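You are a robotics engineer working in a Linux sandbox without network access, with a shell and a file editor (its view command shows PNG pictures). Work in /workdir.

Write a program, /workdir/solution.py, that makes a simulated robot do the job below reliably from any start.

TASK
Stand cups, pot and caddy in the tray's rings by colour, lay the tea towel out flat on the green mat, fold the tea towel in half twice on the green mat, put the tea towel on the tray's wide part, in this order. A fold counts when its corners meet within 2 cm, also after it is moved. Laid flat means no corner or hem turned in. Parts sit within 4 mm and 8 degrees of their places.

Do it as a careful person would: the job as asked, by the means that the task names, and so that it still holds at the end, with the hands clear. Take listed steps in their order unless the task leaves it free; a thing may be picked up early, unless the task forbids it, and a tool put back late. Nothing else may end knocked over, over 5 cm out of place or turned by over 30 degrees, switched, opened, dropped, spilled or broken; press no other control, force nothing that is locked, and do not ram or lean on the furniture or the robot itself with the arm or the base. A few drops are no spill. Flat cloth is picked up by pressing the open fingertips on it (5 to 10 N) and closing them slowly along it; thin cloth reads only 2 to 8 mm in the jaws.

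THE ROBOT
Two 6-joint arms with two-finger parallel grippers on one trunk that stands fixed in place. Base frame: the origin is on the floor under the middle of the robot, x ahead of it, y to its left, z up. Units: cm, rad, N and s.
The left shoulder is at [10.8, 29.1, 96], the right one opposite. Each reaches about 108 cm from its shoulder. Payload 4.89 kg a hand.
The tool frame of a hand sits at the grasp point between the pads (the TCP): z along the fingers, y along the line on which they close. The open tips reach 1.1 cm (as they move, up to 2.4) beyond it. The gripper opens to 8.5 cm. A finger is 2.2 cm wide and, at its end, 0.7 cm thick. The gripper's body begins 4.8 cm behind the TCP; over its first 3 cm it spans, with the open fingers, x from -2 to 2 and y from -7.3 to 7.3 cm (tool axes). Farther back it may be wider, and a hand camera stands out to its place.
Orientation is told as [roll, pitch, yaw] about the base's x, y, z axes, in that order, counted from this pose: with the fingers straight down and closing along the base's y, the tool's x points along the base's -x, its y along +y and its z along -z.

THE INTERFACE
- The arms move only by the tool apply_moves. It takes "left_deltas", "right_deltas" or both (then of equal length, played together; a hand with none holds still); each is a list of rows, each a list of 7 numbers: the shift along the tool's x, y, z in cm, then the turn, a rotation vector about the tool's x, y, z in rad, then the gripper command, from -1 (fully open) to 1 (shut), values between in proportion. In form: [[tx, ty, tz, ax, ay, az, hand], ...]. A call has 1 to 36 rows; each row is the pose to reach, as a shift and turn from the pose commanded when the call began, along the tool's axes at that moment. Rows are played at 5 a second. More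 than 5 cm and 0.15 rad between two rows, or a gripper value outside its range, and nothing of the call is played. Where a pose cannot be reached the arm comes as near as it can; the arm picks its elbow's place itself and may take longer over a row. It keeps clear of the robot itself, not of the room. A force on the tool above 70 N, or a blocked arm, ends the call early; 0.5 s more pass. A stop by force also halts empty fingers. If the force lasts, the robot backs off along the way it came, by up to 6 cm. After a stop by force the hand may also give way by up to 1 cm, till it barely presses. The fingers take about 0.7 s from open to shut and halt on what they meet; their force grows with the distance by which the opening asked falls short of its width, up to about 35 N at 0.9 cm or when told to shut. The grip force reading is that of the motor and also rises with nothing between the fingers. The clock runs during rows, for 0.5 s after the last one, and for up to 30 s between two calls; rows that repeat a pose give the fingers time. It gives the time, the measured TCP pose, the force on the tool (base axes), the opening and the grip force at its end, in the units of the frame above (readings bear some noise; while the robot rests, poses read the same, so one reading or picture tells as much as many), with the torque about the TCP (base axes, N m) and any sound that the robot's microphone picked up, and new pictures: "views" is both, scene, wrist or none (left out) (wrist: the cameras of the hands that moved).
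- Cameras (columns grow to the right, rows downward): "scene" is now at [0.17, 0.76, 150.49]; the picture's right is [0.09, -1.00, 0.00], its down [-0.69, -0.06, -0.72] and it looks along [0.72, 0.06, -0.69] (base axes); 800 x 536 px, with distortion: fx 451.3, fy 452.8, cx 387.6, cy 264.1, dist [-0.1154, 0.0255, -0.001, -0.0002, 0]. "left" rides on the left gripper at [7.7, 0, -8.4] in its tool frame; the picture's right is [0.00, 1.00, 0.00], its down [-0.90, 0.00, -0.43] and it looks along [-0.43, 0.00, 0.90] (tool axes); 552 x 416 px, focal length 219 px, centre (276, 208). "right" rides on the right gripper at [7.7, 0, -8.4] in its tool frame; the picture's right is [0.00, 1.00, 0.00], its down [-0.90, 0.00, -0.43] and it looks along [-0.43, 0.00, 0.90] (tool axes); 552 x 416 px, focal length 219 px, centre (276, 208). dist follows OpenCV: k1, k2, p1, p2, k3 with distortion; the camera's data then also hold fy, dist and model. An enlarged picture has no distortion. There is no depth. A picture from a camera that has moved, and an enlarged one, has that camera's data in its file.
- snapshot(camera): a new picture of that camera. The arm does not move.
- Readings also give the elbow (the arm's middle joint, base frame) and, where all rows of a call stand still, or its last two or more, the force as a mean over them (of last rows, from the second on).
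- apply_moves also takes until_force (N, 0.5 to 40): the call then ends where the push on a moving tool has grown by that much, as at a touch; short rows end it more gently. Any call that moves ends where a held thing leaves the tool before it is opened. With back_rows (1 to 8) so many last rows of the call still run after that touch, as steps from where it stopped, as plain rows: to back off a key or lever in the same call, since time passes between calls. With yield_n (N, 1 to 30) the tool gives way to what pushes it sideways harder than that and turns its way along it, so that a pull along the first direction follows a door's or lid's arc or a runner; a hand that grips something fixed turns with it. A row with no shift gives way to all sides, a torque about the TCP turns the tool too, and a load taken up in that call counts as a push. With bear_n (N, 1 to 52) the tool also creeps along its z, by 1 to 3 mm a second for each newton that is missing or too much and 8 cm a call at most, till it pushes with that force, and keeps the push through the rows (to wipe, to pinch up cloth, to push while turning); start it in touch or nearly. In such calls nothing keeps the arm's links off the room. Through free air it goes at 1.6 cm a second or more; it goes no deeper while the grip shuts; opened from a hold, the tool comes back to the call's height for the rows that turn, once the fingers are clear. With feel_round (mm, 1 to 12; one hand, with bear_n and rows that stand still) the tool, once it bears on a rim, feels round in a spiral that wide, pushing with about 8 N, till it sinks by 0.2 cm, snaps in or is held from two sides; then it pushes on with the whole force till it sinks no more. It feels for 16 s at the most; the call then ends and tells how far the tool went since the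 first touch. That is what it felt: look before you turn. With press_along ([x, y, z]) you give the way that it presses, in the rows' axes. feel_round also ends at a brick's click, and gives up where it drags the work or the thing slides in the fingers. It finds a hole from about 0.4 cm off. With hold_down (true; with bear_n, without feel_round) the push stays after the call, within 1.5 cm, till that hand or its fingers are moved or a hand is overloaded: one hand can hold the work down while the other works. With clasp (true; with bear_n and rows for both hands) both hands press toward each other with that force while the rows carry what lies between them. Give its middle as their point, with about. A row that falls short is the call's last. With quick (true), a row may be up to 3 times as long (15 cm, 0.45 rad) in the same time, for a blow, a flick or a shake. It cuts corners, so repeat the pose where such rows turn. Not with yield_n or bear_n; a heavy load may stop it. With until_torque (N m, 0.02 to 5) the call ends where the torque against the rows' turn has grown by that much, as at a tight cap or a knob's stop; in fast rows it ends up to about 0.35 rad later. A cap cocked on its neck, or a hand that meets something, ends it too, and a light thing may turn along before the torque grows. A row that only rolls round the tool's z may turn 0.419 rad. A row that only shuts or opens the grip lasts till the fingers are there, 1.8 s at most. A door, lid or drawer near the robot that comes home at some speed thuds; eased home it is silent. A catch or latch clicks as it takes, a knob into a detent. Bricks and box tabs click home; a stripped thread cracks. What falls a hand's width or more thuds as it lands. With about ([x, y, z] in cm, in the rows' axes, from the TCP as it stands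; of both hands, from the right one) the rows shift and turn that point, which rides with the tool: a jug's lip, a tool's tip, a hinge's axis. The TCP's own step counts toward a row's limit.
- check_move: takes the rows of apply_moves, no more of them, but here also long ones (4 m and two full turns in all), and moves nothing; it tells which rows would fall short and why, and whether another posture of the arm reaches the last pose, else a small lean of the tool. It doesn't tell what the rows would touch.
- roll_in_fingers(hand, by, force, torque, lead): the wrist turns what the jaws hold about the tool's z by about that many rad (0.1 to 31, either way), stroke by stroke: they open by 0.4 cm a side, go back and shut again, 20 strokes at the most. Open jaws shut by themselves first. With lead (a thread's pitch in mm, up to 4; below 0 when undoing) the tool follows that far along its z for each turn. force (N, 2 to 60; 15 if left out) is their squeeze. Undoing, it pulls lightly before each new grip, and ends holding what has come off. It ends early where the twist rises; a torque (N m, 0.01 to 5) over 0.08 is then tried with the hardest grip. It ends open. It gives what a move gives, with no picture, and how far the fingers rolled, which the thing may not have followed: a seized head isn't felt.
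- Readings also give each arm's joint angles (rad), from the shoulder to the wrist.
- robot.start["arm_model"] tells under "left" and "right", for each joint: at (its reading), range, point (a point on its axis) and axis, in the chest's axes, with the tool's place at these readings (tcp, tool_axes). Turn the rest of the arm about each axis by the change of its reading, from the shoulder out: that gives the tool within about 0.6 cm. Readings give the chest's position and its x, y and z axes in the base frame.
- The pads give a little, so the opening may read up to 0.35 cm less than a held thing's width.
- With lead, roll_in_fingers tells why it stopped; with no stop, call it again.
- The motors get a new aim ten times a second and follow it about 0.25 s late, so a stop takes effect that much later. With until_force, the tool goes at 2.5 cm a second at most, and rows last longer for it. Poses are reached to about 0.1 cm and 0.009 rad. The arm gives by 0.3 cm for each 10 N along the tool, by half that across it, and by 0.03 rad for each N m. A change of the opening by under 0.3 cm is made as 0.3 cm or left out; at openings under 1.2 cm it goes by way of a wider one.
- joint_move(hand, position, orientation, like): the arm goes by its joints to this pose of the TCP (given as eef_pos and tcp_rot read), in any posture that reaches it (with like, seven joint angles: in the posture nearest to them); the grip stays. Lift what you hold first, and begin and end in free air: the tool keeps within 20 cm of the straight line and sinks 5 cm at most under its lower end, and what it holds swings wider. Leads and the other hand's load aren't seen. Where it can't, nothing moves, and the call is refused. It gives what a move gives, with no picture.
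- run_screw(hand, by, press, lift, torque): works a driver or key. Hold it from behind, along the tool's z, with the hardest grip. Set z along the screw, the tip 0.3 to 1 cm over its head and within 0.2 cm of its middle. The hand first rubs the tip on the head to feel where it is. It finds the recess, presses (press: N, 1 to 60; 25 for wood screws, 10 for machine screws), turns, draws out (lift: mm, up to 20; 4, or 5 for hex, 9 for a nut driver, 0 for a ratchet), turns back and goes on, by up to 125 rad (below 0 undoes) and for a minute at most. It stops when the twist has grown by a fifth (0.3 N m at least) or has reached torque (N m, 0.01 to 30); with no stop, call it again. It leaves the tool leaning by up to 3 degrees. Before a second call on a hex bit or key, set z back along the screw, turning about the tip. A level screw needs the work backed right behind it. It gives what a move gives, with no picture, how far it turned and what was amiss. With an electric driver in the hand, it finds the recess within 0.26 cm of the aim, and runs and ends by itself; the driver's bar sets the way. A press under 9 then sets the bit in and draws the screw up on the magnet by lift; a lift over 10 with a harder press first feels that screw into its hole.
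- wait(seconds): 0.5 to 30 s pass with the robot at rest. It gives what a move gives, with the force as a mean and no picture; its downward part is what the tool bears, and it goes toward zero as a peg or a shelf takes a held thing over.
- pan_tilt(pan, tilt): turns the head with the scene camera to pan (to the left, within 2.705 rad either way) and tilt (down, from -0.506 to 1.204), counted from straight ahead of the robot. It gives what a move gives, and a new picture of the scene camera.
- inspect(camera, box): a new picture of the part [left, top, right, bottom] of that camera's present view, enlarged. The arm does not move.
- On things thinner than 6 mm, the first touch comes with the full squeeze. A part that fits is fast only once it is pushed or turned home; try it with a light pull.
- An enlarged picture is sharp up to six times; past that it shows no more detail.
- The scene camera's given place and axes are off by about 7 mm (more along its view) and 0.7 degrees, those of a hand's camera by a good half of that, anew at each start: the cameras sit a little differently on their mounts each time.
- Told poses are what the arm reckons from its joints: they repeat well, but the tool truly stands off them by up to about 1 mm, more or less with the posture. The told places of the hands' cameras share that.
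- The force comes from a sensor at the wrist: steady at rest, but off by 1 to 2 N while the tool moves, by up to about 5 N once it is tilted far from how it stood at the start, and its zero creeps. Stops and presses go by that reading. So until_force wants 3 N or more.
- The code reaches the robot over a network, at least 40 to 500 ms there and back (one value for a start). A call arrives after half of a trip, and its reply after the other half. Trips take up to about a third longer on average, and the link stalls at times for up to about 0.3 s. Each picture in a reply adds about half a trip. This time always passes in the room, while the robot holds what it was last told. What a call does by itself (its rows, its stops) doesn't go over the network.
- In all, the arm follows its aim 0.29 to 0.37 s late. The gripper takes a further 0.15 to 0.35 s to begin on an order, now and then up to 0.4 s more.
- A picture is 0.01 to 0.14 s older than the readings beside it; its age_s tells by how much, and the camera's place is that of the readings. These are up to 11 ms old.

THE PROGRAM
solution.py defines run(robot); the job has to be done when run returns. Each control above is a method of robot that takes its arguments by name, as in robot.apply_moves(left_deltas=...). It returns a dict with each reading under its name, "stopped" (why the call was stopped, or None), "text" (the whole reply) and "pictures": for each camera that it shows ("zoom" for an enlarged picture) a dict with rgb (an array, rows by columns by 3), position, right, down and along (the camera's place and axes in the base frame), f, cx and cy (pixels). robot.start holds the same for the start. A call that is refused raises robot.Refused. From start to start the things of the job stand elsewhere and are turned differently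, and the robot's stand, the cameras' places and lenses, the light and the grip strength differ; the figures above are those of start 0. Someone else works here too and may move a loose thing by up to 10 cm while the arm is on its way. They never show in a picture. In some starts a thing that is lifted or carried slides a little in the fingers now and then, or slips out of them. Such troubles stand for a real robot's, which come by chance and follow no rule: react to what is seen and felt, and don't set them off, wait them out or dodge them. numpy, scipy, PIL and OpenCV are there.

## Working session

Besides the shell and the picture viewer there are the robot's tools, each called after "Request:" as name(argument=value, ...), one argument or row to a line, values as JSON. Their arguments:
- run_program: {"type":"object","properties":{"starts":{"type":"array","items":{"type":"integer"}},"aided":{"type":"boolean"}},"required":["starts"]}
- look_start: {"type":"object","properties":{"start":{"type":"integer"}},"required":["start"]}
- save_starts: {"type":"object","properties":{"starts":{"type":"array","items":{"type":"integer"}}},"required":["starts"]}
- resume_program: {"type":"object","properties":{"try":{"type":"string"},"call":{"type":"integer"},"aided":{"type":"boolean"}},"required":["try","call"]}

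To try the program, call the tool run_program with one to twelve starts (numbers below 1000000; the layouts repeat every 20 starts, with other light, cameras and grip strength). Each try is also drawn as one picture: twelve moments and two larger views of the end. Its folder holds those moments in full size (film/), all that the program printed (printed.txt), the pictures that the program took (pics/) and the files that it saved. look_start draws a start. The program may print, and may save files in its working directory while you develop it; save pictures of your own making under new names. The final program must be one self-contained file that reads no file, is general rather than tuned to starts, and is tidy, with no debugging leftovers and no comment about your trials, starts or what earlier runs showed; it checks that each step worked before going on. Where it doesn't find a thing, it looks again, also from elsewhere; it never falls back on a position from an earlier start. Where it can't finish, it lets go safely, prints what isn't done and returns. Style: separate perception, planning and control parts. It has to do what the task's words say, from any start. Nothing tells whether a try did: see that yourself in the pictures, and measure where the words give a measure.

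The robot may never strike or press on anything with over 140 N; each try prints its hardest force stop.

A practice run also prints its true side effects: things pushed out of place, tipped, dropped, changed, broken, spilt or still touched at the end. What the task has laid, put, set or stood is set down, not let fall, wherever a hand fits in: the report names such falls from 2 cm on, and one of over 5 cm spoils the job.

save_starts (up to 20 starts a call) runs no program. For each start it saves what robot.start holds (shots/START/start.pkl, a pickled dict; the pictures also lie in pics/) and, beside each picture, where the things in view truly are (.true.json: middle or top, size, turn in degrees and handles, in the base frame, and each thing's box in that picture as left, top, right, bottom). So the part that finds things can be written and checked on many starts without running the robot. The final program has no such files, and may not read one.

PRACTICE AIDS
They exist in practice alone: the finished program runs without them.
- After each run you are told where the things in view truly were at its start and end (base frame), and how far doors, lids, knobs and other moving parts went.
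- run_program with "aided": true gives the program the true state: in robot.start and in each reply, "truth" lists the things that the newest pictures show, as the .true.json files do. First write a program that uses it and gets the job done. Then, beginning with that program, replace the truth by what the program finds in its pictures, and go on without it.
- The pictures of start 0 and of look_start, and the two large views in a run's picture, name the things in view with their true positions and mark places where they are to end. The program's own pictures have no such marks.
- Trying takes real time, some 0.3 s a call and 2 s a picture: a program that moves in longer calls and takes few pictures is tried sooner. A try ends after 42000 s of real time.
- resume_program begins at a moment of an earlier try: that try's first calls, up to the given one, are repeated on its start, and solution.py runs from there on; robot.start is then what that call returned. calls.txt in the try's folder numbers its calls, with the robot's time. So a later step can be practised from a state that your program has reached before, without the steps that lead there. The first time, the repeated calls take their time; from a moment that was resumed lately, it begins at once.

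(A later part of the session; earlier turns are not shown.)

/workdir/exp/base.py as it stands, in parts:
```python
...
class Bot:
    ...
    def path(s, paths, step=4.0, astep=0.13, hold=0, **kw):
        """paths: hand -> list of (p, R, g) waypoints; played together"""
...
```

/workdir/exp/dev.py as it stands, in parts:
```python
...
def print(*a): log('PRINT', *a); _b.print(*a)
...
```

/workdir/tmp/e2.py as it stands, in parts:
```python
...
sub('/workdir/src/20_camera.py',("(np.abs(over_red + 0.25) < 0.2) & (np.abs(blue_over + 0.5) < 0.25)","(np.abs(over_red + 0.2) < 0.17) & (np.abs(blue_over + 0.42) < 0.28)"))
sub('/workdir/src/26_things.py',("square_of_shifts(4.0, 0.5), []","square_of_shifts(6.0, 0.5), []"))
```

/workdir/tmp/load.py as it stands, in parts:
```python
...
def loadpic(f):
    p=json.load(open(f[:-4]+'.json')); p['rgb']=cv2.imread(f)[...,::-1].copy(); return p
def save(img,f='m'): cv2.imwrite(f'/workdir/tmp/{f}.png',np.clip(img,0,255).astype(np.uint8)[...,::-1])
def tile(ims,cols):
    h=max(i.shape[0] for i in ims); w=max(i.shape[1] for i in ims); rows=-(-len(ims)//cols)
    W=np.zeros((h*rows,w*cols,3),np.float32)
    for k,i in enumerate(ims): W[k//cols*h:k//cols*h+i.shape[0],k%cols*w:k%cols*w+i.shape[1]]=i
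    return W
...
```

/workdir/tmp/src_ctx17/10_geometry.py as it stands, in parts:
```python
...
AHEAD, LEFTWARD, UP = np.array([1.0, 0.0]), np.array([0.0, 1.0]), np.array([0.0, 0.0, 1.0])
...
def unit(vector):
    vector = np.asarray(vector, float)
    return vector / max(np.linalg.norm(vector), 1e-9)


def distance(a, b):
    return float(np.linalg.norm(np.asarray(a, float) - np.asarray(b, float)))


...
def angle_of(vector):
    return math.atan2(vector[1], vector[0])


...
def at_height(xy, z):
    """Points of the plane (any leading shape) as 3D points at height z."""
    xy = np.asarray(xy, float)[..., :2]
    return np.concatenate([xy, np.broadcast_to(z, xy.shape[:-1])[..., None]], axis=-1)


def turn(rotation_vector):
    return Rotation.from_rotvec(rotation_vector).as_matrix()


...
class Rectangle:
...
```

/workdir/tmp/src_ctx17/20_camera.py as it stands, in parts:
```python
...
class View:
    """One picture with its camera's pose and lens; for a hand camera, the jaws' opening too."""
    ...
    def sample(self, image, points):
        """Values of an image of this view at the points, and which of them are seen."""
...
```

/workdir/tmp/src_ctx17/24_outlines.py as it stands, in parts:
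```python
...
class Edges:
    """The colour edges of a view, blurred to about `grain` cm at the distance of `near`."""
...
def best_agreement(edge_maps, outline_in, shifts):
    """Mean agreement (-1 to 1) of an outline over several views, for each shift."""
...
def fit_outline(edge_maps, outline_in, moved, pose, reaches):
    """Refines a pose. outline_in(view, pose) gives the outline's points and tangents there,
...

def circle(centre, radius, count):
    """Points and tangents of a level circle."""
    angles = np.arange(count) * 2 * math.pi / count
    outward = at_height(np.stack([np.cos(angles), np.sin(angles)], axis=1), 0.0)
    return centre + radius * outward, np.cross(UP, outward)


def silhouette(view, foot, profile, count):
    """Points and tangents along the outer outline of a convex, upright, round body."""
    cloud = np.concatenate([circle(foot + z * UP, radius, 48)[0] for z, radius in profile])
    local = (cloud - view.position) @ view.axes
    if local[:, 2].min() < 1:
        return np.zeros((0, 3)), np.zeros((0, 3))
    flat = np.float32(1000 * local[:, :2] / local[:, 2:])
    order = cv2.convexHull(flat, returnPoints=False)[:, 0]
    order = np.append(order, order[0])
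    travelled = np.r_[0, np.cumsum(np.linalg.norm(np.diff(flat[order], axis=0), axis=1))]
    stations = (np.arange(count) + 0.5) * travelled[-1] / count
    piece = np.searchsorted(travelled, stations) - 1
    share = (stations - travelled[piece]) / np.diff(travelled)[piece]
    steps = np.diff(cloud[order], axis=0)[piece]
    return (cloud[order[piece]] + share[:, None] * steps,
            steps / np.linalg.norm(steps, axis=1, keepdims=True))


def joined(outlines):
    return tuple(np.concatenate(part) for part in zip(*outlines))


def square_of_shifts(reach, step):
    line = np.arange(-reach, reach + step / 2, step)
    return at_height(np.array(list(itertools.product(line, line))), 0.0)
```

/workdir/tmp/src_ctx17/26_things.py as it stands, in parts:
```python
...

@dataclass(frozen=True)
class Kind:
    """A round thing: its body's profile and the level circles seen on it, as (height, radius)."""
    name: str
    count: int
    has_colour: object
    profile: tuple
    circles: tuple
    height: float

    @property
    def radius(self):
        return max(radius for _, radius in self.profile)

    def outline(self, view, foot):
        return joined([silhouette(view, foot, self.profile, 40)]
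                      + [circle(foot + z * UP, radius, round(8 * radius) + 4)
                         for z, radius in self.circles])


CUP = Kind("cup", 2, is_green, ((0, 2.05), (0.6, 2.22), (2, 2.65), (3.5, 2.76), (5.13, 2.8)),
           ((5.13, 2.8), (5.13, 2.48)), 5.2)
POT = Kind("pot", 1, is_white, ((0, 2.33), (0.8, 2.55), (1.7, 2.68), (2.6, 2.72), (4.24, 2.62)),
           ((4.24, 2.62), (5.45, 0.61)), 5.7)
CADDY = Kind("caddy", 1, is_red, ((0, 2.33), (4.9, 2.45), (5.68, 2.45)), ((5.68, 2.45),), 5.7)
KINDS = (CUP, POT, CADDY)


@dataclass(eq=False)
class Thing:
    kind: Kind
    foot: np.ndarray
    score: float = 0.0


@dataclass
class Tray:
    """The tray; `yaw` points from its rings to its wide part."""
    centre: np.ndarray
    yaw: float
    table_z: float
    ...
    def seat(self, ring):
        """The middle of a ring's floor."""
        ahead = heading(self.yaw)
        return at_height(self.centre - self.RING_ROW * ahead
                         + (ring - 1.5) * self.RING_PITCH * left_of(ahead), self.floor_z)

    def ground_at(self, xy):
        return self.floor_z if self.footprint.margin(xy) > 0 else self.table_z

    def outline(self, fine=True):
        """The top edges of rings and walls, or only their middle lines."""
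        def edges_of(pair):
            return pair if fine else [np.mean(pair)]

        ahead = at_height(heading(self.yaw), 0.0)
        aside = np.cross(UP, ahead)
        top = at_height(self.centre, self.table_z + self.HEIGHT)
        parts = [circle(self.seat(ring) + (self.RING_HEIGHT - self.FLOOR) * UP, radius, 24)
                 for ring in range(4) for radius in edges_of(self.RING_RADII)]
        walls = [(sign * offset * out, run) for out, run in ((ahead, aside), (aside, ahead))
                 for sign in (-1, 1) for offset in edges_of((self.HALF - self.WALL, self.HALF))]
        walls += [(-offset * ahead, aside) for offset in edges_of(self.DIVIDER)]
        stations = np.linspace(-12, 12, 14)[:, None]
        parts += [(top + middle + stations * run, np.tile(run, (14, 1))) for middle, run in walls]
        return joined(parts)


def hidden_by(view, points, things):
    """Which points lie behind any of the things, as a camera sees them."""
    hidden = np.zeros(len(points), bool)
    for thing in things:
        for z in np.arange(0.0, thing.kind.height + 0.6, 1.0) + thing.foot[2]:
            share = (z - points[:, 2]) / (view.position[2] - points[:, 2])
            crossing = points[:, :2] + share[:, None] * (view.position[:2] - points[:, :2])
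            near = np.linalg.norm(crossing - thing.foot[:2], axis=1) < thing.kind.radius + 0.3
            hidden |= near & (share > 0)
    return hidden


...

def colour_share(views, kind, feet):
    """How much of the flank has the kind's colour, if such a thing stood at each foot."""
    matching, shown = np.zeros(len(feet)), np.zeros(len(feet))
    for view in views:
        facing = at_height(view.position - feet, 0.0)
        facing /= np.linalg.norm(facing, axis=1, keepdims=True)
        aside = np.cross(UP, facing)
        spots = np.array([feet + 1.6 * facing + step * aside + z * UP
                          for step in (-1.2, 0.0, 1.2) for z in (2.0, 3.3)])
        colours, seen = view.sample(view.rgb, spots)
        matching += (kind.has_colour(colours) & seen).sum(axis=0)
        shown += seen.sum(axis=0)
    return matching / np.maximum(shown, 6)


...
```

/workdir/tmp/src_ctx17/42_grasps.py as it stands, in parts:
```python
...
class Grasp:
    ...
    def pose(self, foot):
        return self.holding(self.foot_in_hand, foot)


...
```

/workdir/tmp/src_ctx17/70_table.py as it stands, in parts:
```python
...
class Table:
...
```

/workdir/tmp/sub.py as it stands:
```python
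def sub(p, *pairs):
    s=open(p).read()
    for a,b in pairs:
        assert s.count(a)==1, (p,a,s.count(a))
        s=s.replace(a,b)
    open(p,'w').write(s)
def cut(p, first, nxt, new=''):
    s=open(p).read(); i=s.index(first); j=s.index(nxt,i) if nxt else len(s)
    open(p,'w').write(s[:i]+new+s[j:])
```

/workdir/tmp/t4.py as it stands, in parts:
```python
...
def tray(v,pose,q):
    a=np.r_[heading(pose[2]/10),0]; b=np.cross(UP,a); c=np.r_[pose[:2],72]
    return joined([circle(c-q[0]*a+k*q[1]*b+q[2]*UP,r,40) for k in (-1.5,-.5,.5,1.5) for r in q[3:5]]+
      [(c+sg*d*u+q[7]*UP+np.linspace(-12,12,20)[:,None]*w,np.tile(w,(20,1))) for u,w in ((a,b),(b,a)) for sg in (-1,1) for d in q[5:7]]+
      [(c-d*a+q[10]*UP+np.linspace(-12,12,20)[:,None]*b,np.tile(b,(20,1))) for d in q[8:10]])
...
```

View /workdir/tmp/m.png

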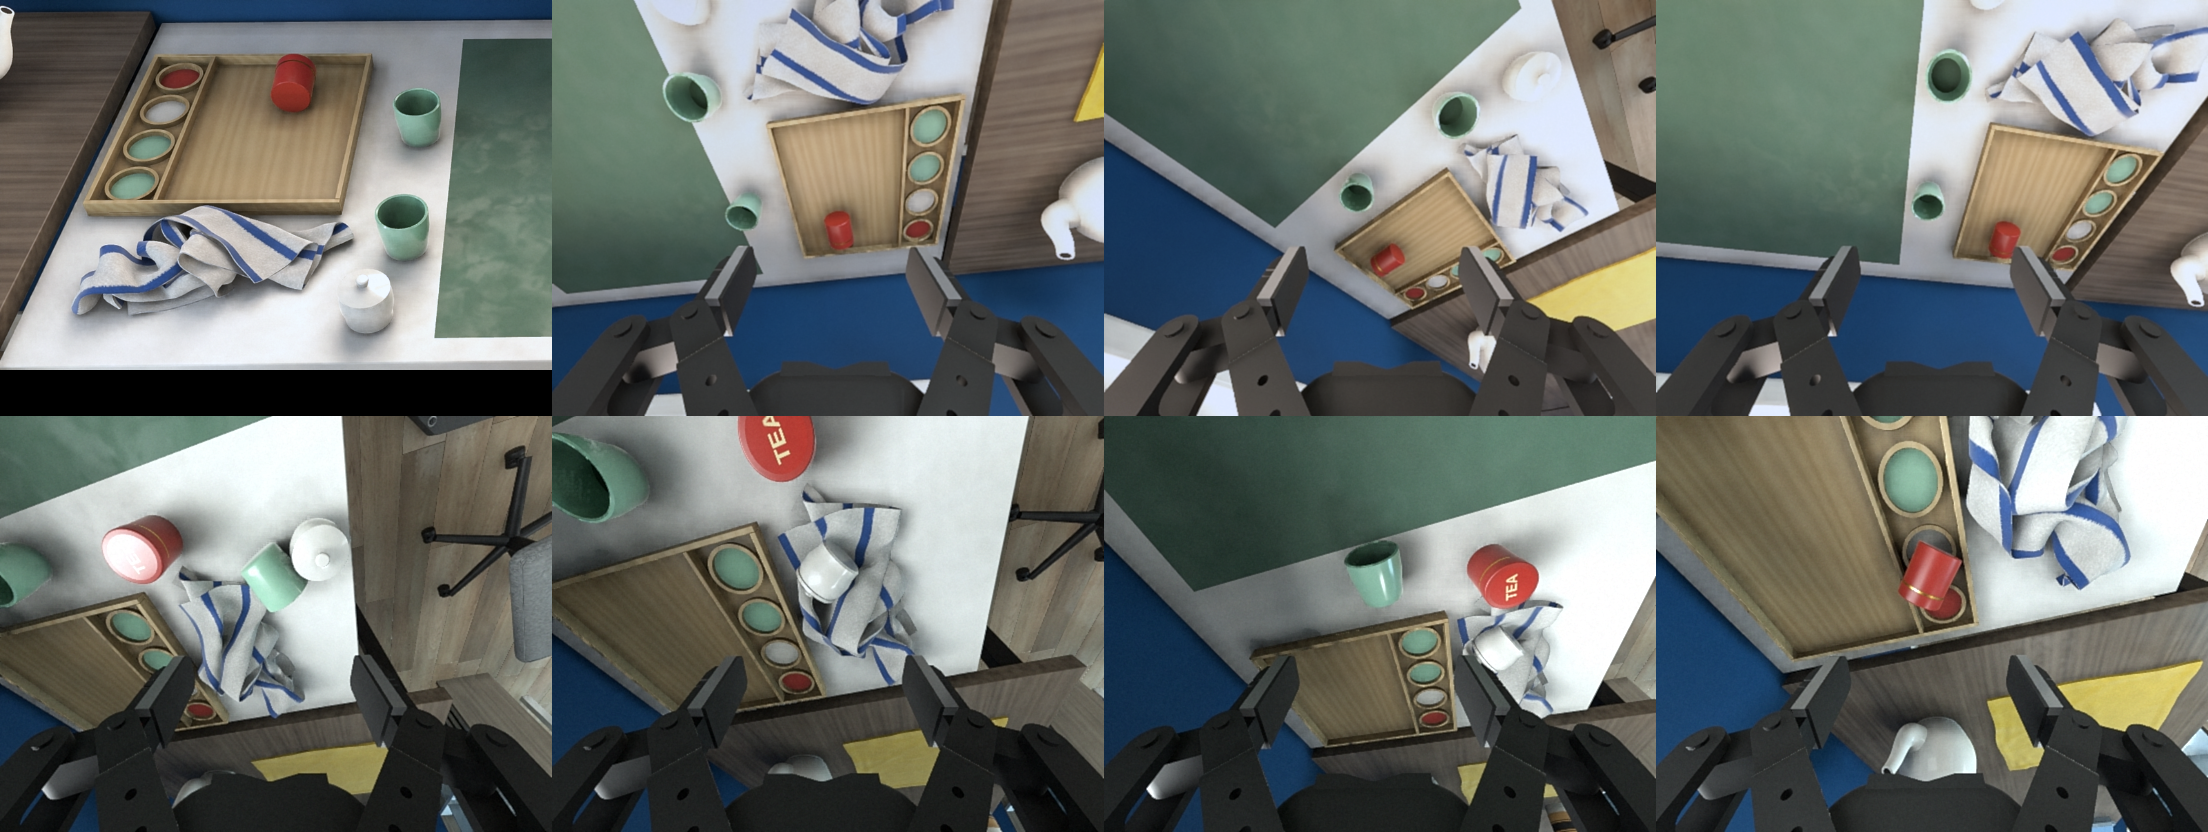

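```bash
cd /workdir && python3 - <<'E'
import sys; sys.path.insert(0,'tmp')
from sub import *
cut('src/24_outlines.py','def circle(','    local = (cloud','''def square_to(axis):
    """Two directions that are square to an axis and to each other."""
    first = unit(np.cross(axis, np.eye(3)[np.argmin(np.abs(axis))]))
    return np.array([first, np.cross(axis, first)])


def circles(foot, axis, rounds, count):
    """Points and tangents of circles round an axis, each given by its height and radius."""
    angles = np.arange(count) * 2 * math.pi / count
    outward = np.stack([np.cos(angles), np.sin(angles)], axis=1) @ square_to(axis)
    points = [foot + height * axis + radius * outward for height, radius in rounds]
    return np.reshape(points, (-1, 3)), np.tile(np.cross(axis, outward), (len(rounds), 1))


def silhouette(view, cloud, count):
    """Points and tangents along the outer outline of a convex cloud of points."""
''')
cut('src/24_outlines.py','def square_of_shifts',None,'''def square_of_shifts(reach, step, heights=(0.0,)):
    line = np.arange(-reach, reach + step / 2, step)
    return np.array(list(itertools.product(line, line, heights)))
''')
cut('src/26_things.py','@dataclass(frozen=True)','@dataclass\nclass Tray','''@dataclass(frozen=True)
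class Kind:
    """A round thing: its body's profile, the circles seen on its top and the bands round its
    flank, all as (height, radius)."""
    name: str
    count: int
    has_colour: object
    height: float
    profile: tuple
    tops: tuple
    bands: tuple = ()

    @property
    def radius(self):
        return max(radius for _, radius in self.profile)


CUP = Kind("cup", 2, is_green, 5.2, ((0, 2.05), (0.6, 2.22), (2, 2.65), (3.5, 2.76), (5.13, 2.8)),
           ((5.13, 2.8), (5.13, 2.48)))
POT = Kind("pot", 1, is_white, 5.7, ((0, 2.33), (0.8, 2.55), (1.7, 2.68), (2.6, 2.72), (4.24, 2.62)),
           ((4.24, 2.62), (5.45, 0.61)))
CADDY = Kind("caddy", 1, is_red, 5.7, ((0, 2.33), (4.9, 2.45), (5.68, 2.45)), ((5.68, 2.45),))
KINDS = (CUP, POT, CADDY)


@dataclass(eq=False)
class Thing:
    """Its axis points from foot to top; the score (up to 1) tells how well it fits the pictures."""
    kind: Kind
    foot: np.ndarray
    axis: np.ndarray
    score: float = 0.0

    @property
    def middle(self):
        return self.foot + self.kind.height / 2 * self.axis

    @property
    def tilt(self):
        return math.acos(np.clip(self.axis[2], -1.0, 1.0))

    def moved(self, shift, rotation_vector=np.zeros(3)):
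        """The thing after a shift and a turn about its middle."""
        axis = turn(rotation_vector) @ self.axis
        return Thing(self.kind, self.middle + shift - self.kind.height / 2 * axis, axis)

    def outline(self, view):
        """Points and tangents of the edges that a camera sees on it."""
        kind, camera_height = self.kind, (view.position - self.foot) @ self.axis
        parts = [silhouette(view, circles(self.foot, self.axis, kind.profile, 48)[0], 40)]
        ends = kind.tops if camera_height > kind.height else kind.profile[:camera_height < 0]
        parts += [circles(self.foot, self.axis, [end], round(8 * end[1]) + 4) for end in ends]
        points, tangents = circles(self.foot, self.axis, kind.bands, 32)
        facing = np.cross(tangents, self.axis) @ unit(view.position - self.middle) > 0.3
        return joined(parts + [(points[facing], tangents[facing])])


''')
sub('src/26_things.py',('''        parts = [circle(self.seat(ring) + (self.RING_HEIGHT - self.FLOOR) * UP, radius, 24)
                 for ring in range(4) for radius in edges_of(self.RING_RADII)]
''','''        rounds = [(self.RING_HEIGHT - self.FLOOR, radius) for radius in edges_of(self.RING_RADII)]
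        parts = [circles(self.seat(ring), UP, rounds, 24) for ring in range(4)]
'''),('''        for z in np.arange(0.0, thing.kind.height + 0.6, 1.0) + thing.foot[2]:
            share = (z - points[:, 2]) / (view.position[2] - points[:, 2])
            crossing = points[:, :2] + share[:, None] * (view.position[:2] - points[:, :2])
            near = np.linalg.norm(crossing - thing.foot[:2], axis=1) < thing.kind.radius + 0.3
''','''        for centre in thing.foot + np.arange(0.0, thing.kind.height + 0.6)[:, None] * thing.axis:
            share = (centre[2] - points[:, 2]) / (view.position[2] - points[:, 2])
            crossing = points + share[:, None] * (view.position - points)
            near = np.linalg.norm(crossing - centre, axis=1) < thing.kind.radius + 0.3
'''))
cut('src/26_things.py','def colour_share',None,'''def colour_share(views, thing, shifts=np.zeros((1, 3))):
    """How much of a thing's flank has its kind's colour in the views, for each shift of it."""
    matching, shown = np.zeros(len(shifts)), np.zeros(len(shifts))
    for view in views:
        aside = unit(np.cross(thing.axis, view.position - thing.middle))
        spots = np.array([thing.foot + 1.6 * np.cross(aside, thing.axis) + step * aside + z * thing.axis
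                          for step in (-1.2, 0.0, 1.2) for z in (2.0, 3.3)])
        colours, seen = view.sample(view.rgb, spots[:, None] + shifts)
        matching += (thing.kind.has_colour(colours) & seen).sum(axis=0)
        shown += seen.sum(axis=0)
    return matching / np.maximum(shown, 6)


def best_shifted(edge_maps, thing, shifts):
    """The thing at that of the shifts at which it fits best."""
    scores = best_agreement(edge_maps, thing.outline, shifts)
    return replace(thing.moved(shifts[np.argmax(scores)]), score=float(scores.max()))


def by_score(things):
    return sorted(things, key=lambda thing: -thing.score)


def fit_thing(edge_maps, thing, freedoms, reaches):
    """Fits a thing to the edges by motions that combine the freedoms (rows of shift and turn)."""
    def posed(amounts):
        return thing.moved(*np.split(amounts @ freedoms, 2))

    def moved(points, amounts, change):
        middle, (shift, rotation) = posed(amounts).middle, np.split(change @ freedoms, 2)
        return middle + shift + (points - middle) @ turn(rotation).T

    amounts = fit_outline(edge_maps, lambda view, amounts: posed(amounts).outline(view), moved,
                          np.zeros(len(freedoms)), reaches)
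    return best_shifted(edge_maps, posed(amounts), np.zeros((1, 3)))


def refine_place(views, thing, reach):
    """A thing's exact place near a guess that has its height and its axis right."""
    edge_maps = [Edges(view, thing.foot, 0.06) for view in views]
    return fit_thing(edge_maps, best_shifted(edge_maps, thing, square_of_shifts(reach, 0.1)),
                     np.eye(6)[:2], (0.2, 0.12))


def refine_pose(views, thing, ends=(0.0, math.pi)):
    """A thing's exact pose near a rough guess, which may also have its ends the wrong way round."""
    coarse, fine = ([Edges(view, thing.foot, grain) for view in views] for grain in (0.15, 0.06))
    sideways, shifts = square_to(thing.axis), square_of_shifts(0.6, 0.3, (-0.6, -0.3, 0.0, 0.3, 0.6))
    options = []
    for end in ends:
        turned = thing.moved(0.0, end * sideways[0])
        guesses = [best_shifted(coarse, turned.moved(0.0, tilt[:2] @ sideways), shifts)
                   for tilt in square_of_shifts(0.3, 0.15)]
        options += [fit_thing(fine, guess, np.diag([1, 1, 1, 0.3, 0.3, 0.3]), (0.3, 0.2, 0.12))
                    for guess in by_score(guesses)[:2]]
    return by_score(options)[0]


def refine_held(view, meant, pose):
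    """The exact pose of a thing in the jaws, in which it may have slid down and swung."""
    coarse, fine = ([Edges(view, meant.foot, grain)] for grain in (0.12, 0.06))
    closing, ahead = pose.axes[:, 1], np.cross(pose.axes[:, 1], UP)
    shifts = np.array([a * ahead + b * closing - c * UP for a, b, c in itertools.product(
        np.arange(-1.6, 1.7, 0.2), (-0.15, 0.0, 0.15), np.arange(-0.4, 3.3, 0.2))])
    guesses = [best_shifted(coarse, meant.moved(0.0, swing * closing), shifts)
               for swing in np.arange(-0.9, 0.91, 0.1)]
    freedoms = np.vstack([np.eye(6)[:3], np.r_[0, 0, 0, 0.3 * closing]])
    return by_score(fit_thing(fine, guess, freedoms, (0.2, 0.12)) for guess in by_score(guesses)[:3])[0]


def search_poses(views, models, shifts, region, tray):
    """Rough poses in a region at which any of the models fits, the likeliest first.

    The models rest at the origin; they are tried at the shifts round the points of a grid.
    """
    (low, high), block, found = region, np.ptp(shifts[:, 0]), []
    edge_maps = [Edges(view, at_height((low + high) / 2, tray.table_z), 0.22) for view in views]
    for xy in itertools.product(*(np.arange(a + block / 2, b, block) for a, b in zip(low, high))):
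        for model in models:
            thing = model.moved(at_height(xy, tray.ground_at(xy)))
            likely = shifts[colour_share(views, thing, shifts) > 0.45]
            if len(likely):
                found.append(best_shifted(edge_maps, thing, likely))
    return apart(found)[:models[0].kind.count + 3]


def search_upright(views, kind, region, tray):
    roughs = search_poses(views, [Thing(kind, np.zeros(3), UP)], square_of_shifts(2.4, 0.3), region, tray)
    return [refine_place(views, Thing(kind, at_height(rough.foot, tray.ground_at(rough.foot)), UP), 0.5)
            for rough in roughs]


def search_tipped(views, kind, region, tray):
    models = [Thing(kind, (kind.radius - kind.height / 2) * UP, UP).moved(0.0, tilt * at_height(way, 0.0))
              for tilt, count in ((0.75, 8), (1.5, 14))
              for way in map(heading, np.arange(count) * 2 * math.pi / count)]
    roughs = search_poses(views, models, square_of_shifts(3.2, 0.4, (0.0, 0.6)), region, tray)
    return [refine_pose(views, rough) for rough in roughs]


def apart(things):
    """The things by falling score, without those that overlap a better one."""
    kept = []
    for thing in by_score(things):
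        if all(distance(thing.middle[:2], other.middle[:2]) > 4.2 for other in kept):
            kept.append(thing)
    return kept


def find_things(views, region, tray):
    """The cups, pot and caddy in a region; some may be missing."""
    found = apart(thing for kind in KINDS for thing in search_upright(views, kind, region, tray))
    return [thing for kind in KINDS
            for thing in [other for other in found if other.kind is kind][:kind.count]]
''')
E
cat > tmp/cases.py <<'E'
# saved surveys with tipped things: list of dict(name, views, close, truth, tray, table)
exec(open('/workdir/tmp/load.py').read())
def cal(fo):
    st=pickle.load(open(fo+'/state.pkl','rb')); return st
def mkv(p,cam,M,W,op=8.5): return View(p,M[cam],W[cam],op if cam=='left' else None)
def get_cases():
    out=[]
    st=cal('/workdir/runs/021_start22'); table=Table(st['z'],Rectangle(**st['mat'])); tray=Tray(**st['tea_set']['tray'])
    for x in pickle.load(open('/workdir/runs/021_start22/drops.pkl','rb')):
        vs=[mkv(p,c,st['mounts'],st['whites']) for c,p in x['pics']]
        out.append(dict(name=f"d{x['n']}",views=vs[:3],close=vs[3:],truth=[(t['name'],t['centre'],t['tilt']) for t in x['truth'] if t['centre'][2]>0],tray=tray,table=table,kind=x['kind']))
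    cf='/workdir/tmp/cal2.pkl'
    if not os.path.exists(cf):
        ns={}; exec(open('/workdir/tmp/t70.py').read().split("if __name__")[0],ns); C={}
        for fo in ('038_start60','041_start75','041_start79'):
            table,W,M,rest=ns['replay_calib']('/workdir/runs/'+fo); C[fo]=(table.z,table.mat.__dict__,W,M)
        pickle.dump(C,open(cf,'wb'))
    C=pickle.load(open(cf,'rb'))
    for fo,names,tr,truth in (('038_start60',('074_zoom','077_left','079_left'),(95.0,37.6,-90),[('caddy',(104,33,75),90)]),
        ('041_start75',('114_zoom','116_left','119_left'),(91.6,26.4,3),[('cup',(70.5,13.0,74.6),85)]),
        ('041_start75',('122_zoom','125_left','127_left'),(91.6,26.4,3),[('cup',(70.5,13.0,74.6),85)]),
        ('041_start79',('104_zoom','106_left','109_left'),(88.6,35.1,6),[('cup',(79.6,23.9,75.5),12),('cup',(78.9,30.7,75.4),80)])):
        z,mat,W,M=C[fo]
        vs=[mkv(loadpic(f'/workdir/runs/{fo}/pics/{n}.png'),'left' if 'left' in n else 'scene',M,W) for n in names]
        out.append(dict(name=fo[-2:],views=vs,close=[],truth=truth,tray=Tray(np.array(tr[:2]),math.radians(tr[2]),z),table=Table(z,Rectangle(**mat)),M=M,W=W))
    return out
def desc(t): return f"{t.kind.name} {t.middle} tilt {math.degrees(t.tilt):.0f} az {math.degrees(angle_of(t.axis)):.0f} sc {t.score:.2f}"
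def crop(v,t,r=5.0,n=300,draw=True):
    mid=t.middle; a=unit(mid-v.position); e1=unit(np.cross(a,UP)); e2=np.cross(a,e1)
    g=np.linspace(-r,r,n); P=mid+g[None,:,None]*e1+g[:,None,None]*e2
    im=np.ascontiguousarray(np.clip(v.sample(v.rgb,P)[0],0,255).astype(np.uint8))
    if draw:
        for p in t.outline(v)[0]:
            d=p-v.position; q=v.position+d*((mid-v.position)@a)/(d@a)-mid
            cv2.circle(im,(int(round((q@e1+r)/(2*r)*(n-1))),int(round((q@e2+r)/(2*r)*(n-1)))),1,(255,0,255),-1)
    return im
E
cat > tmp/t82.py <<'E'
exec(open('/workdir/tmp/cases.py').read())
K={k.name:k for k in KINDS}; ims=[]
for c in get_cases():
    print('==',c['name'],[t for t in c['truth'] if t[2]>3]); kind=K[c.get('kind') or c['truth'][0][0]]
    t0=time.time(); up=search_upright(c['views'],kind,c['table'].tray_side,c['tray']); t1=time.time()
    tp=search_tipped(c['views'],kind,c['table'].tray_side,c['tray']); t2=time.time()
    print('  up %.0fs'%(t1-t0),[desc(t) for t in up]); print('  tipped %.0fs'%(t2-t1),*[desc(t) for t in tp],sep='\n     ',flush=True)
    best=by_score([t for t in tp if t.tilt>0.5])[0]
    if c['close']:
        best=refine_pose(c['close'],best); print('  close',desc(best)); ims+=[crop(v,best) for v in c['close']]
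    else: ims+=[crop(v,best) for v in c['views']]
save(tile(ims,6))
E
python3 tmp/t82.py
```

```text
== d0 [('small tea cup', [64.0, 24.0, 74.6], 85)]Traceback (most recent call last):
  File "/workdir/tmp/t82.py", line 6, in <module>
    tp=search_tipped(c['views'],kind,c['table'].tray_side,c['tray']); t2=time.time()
  File "/workdir/src/26_things.py", line 280, in search_tipped
    roughs = search_poses(views, models, square_of_shifts(3.2, 0.4, (0.0, 0.6)), region, tray)
  File "/workdir/src/26_things.py", line 266, in search_poses
    found.append(best_shifted(edge_maps, thing, likely))
                 ~~~~~~~~~~~~^^^^^^^^^^^^^^^^^^^^^^^^^^
  File "/workdir/src/26_things.py", line 199, in best_shifted
    scores = best_agreement(edge_maps, thing.outline, shifts)
  File "/workdir/src/24_outlines.py", line 59, in best_agreement
    points, tangents = outline_in(edges.view)
                       ~~~~~~~~~~^^^^^^^^^^^^
  File "/workdir/src/26_things.py", line 57, in outline
    ends = kind.tops if camera_height > kind.height else kind.profile[:camera_height < 0]
                                                         ~~~~~~~~~~~~^^^^^^^^^^^^^^^^^^^^
TypeError: slice indices must be integers or None or have an __index__ method
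```

View /workdir/tmp/m.png

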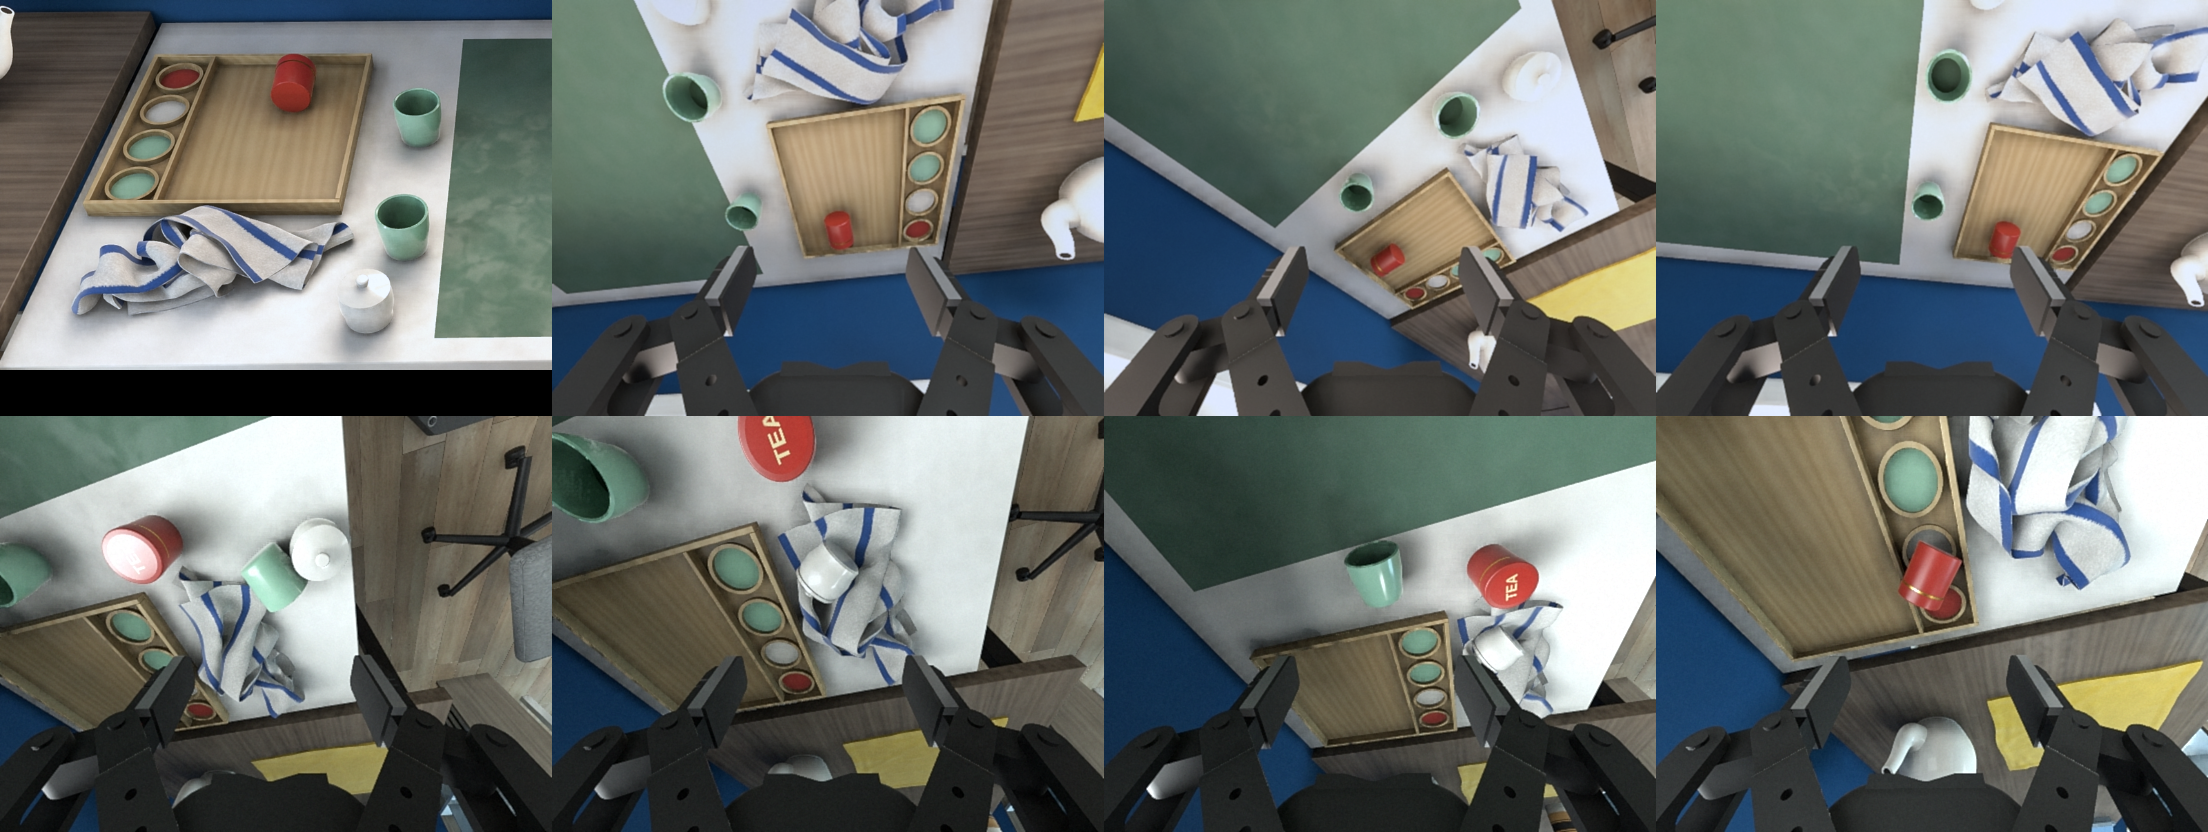

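```bash
cd /workdir; wc -l src/*.py; cat build.sh
```

```text
    16 src/00_head.py
   195 src/10_geometry.py
   144 src/20_camera.py
   131 src/22_mat.py
   126 src/24_outlines.py
   297 src/26_things.py
   191 src/30_towel.py
   106 src/40_reach.py
   102 src/42_grasps.py
   151 src/44_pinches.py
    87 src/45_strokes.py
   110 src/46_tracks.py
    84 src/47_tow.py
   149 src/60_rig.py
   119 src/62_cloth.py
   108 src/70_table.py
   162 src/72_tea_set.py
   116 src/74_towel.py
   112 src/75_flat.py
   164 src/76_folds.py
    34 src/90_run.py
  2704 total
#!/bin/bash
# ./build.sh -> final solution.py ; ./build.sh dev [extra.py] -> with logging wrapper
cd /workdir
cat src/*.py > solution.py
if [ "$1" = dev ]; then
  sed '/^#EXTRA#/,$d' exp/dev.py >> solution.py
  shift; for f in "$@"; do cat "$f" >> solution.py; done
  sed '1,/^#EXTRA#/d' exp/dev.py >> solution.py
fi
python3 -m py_compile solution.py && wc -l solution.py; rm -rf __pycache__
```

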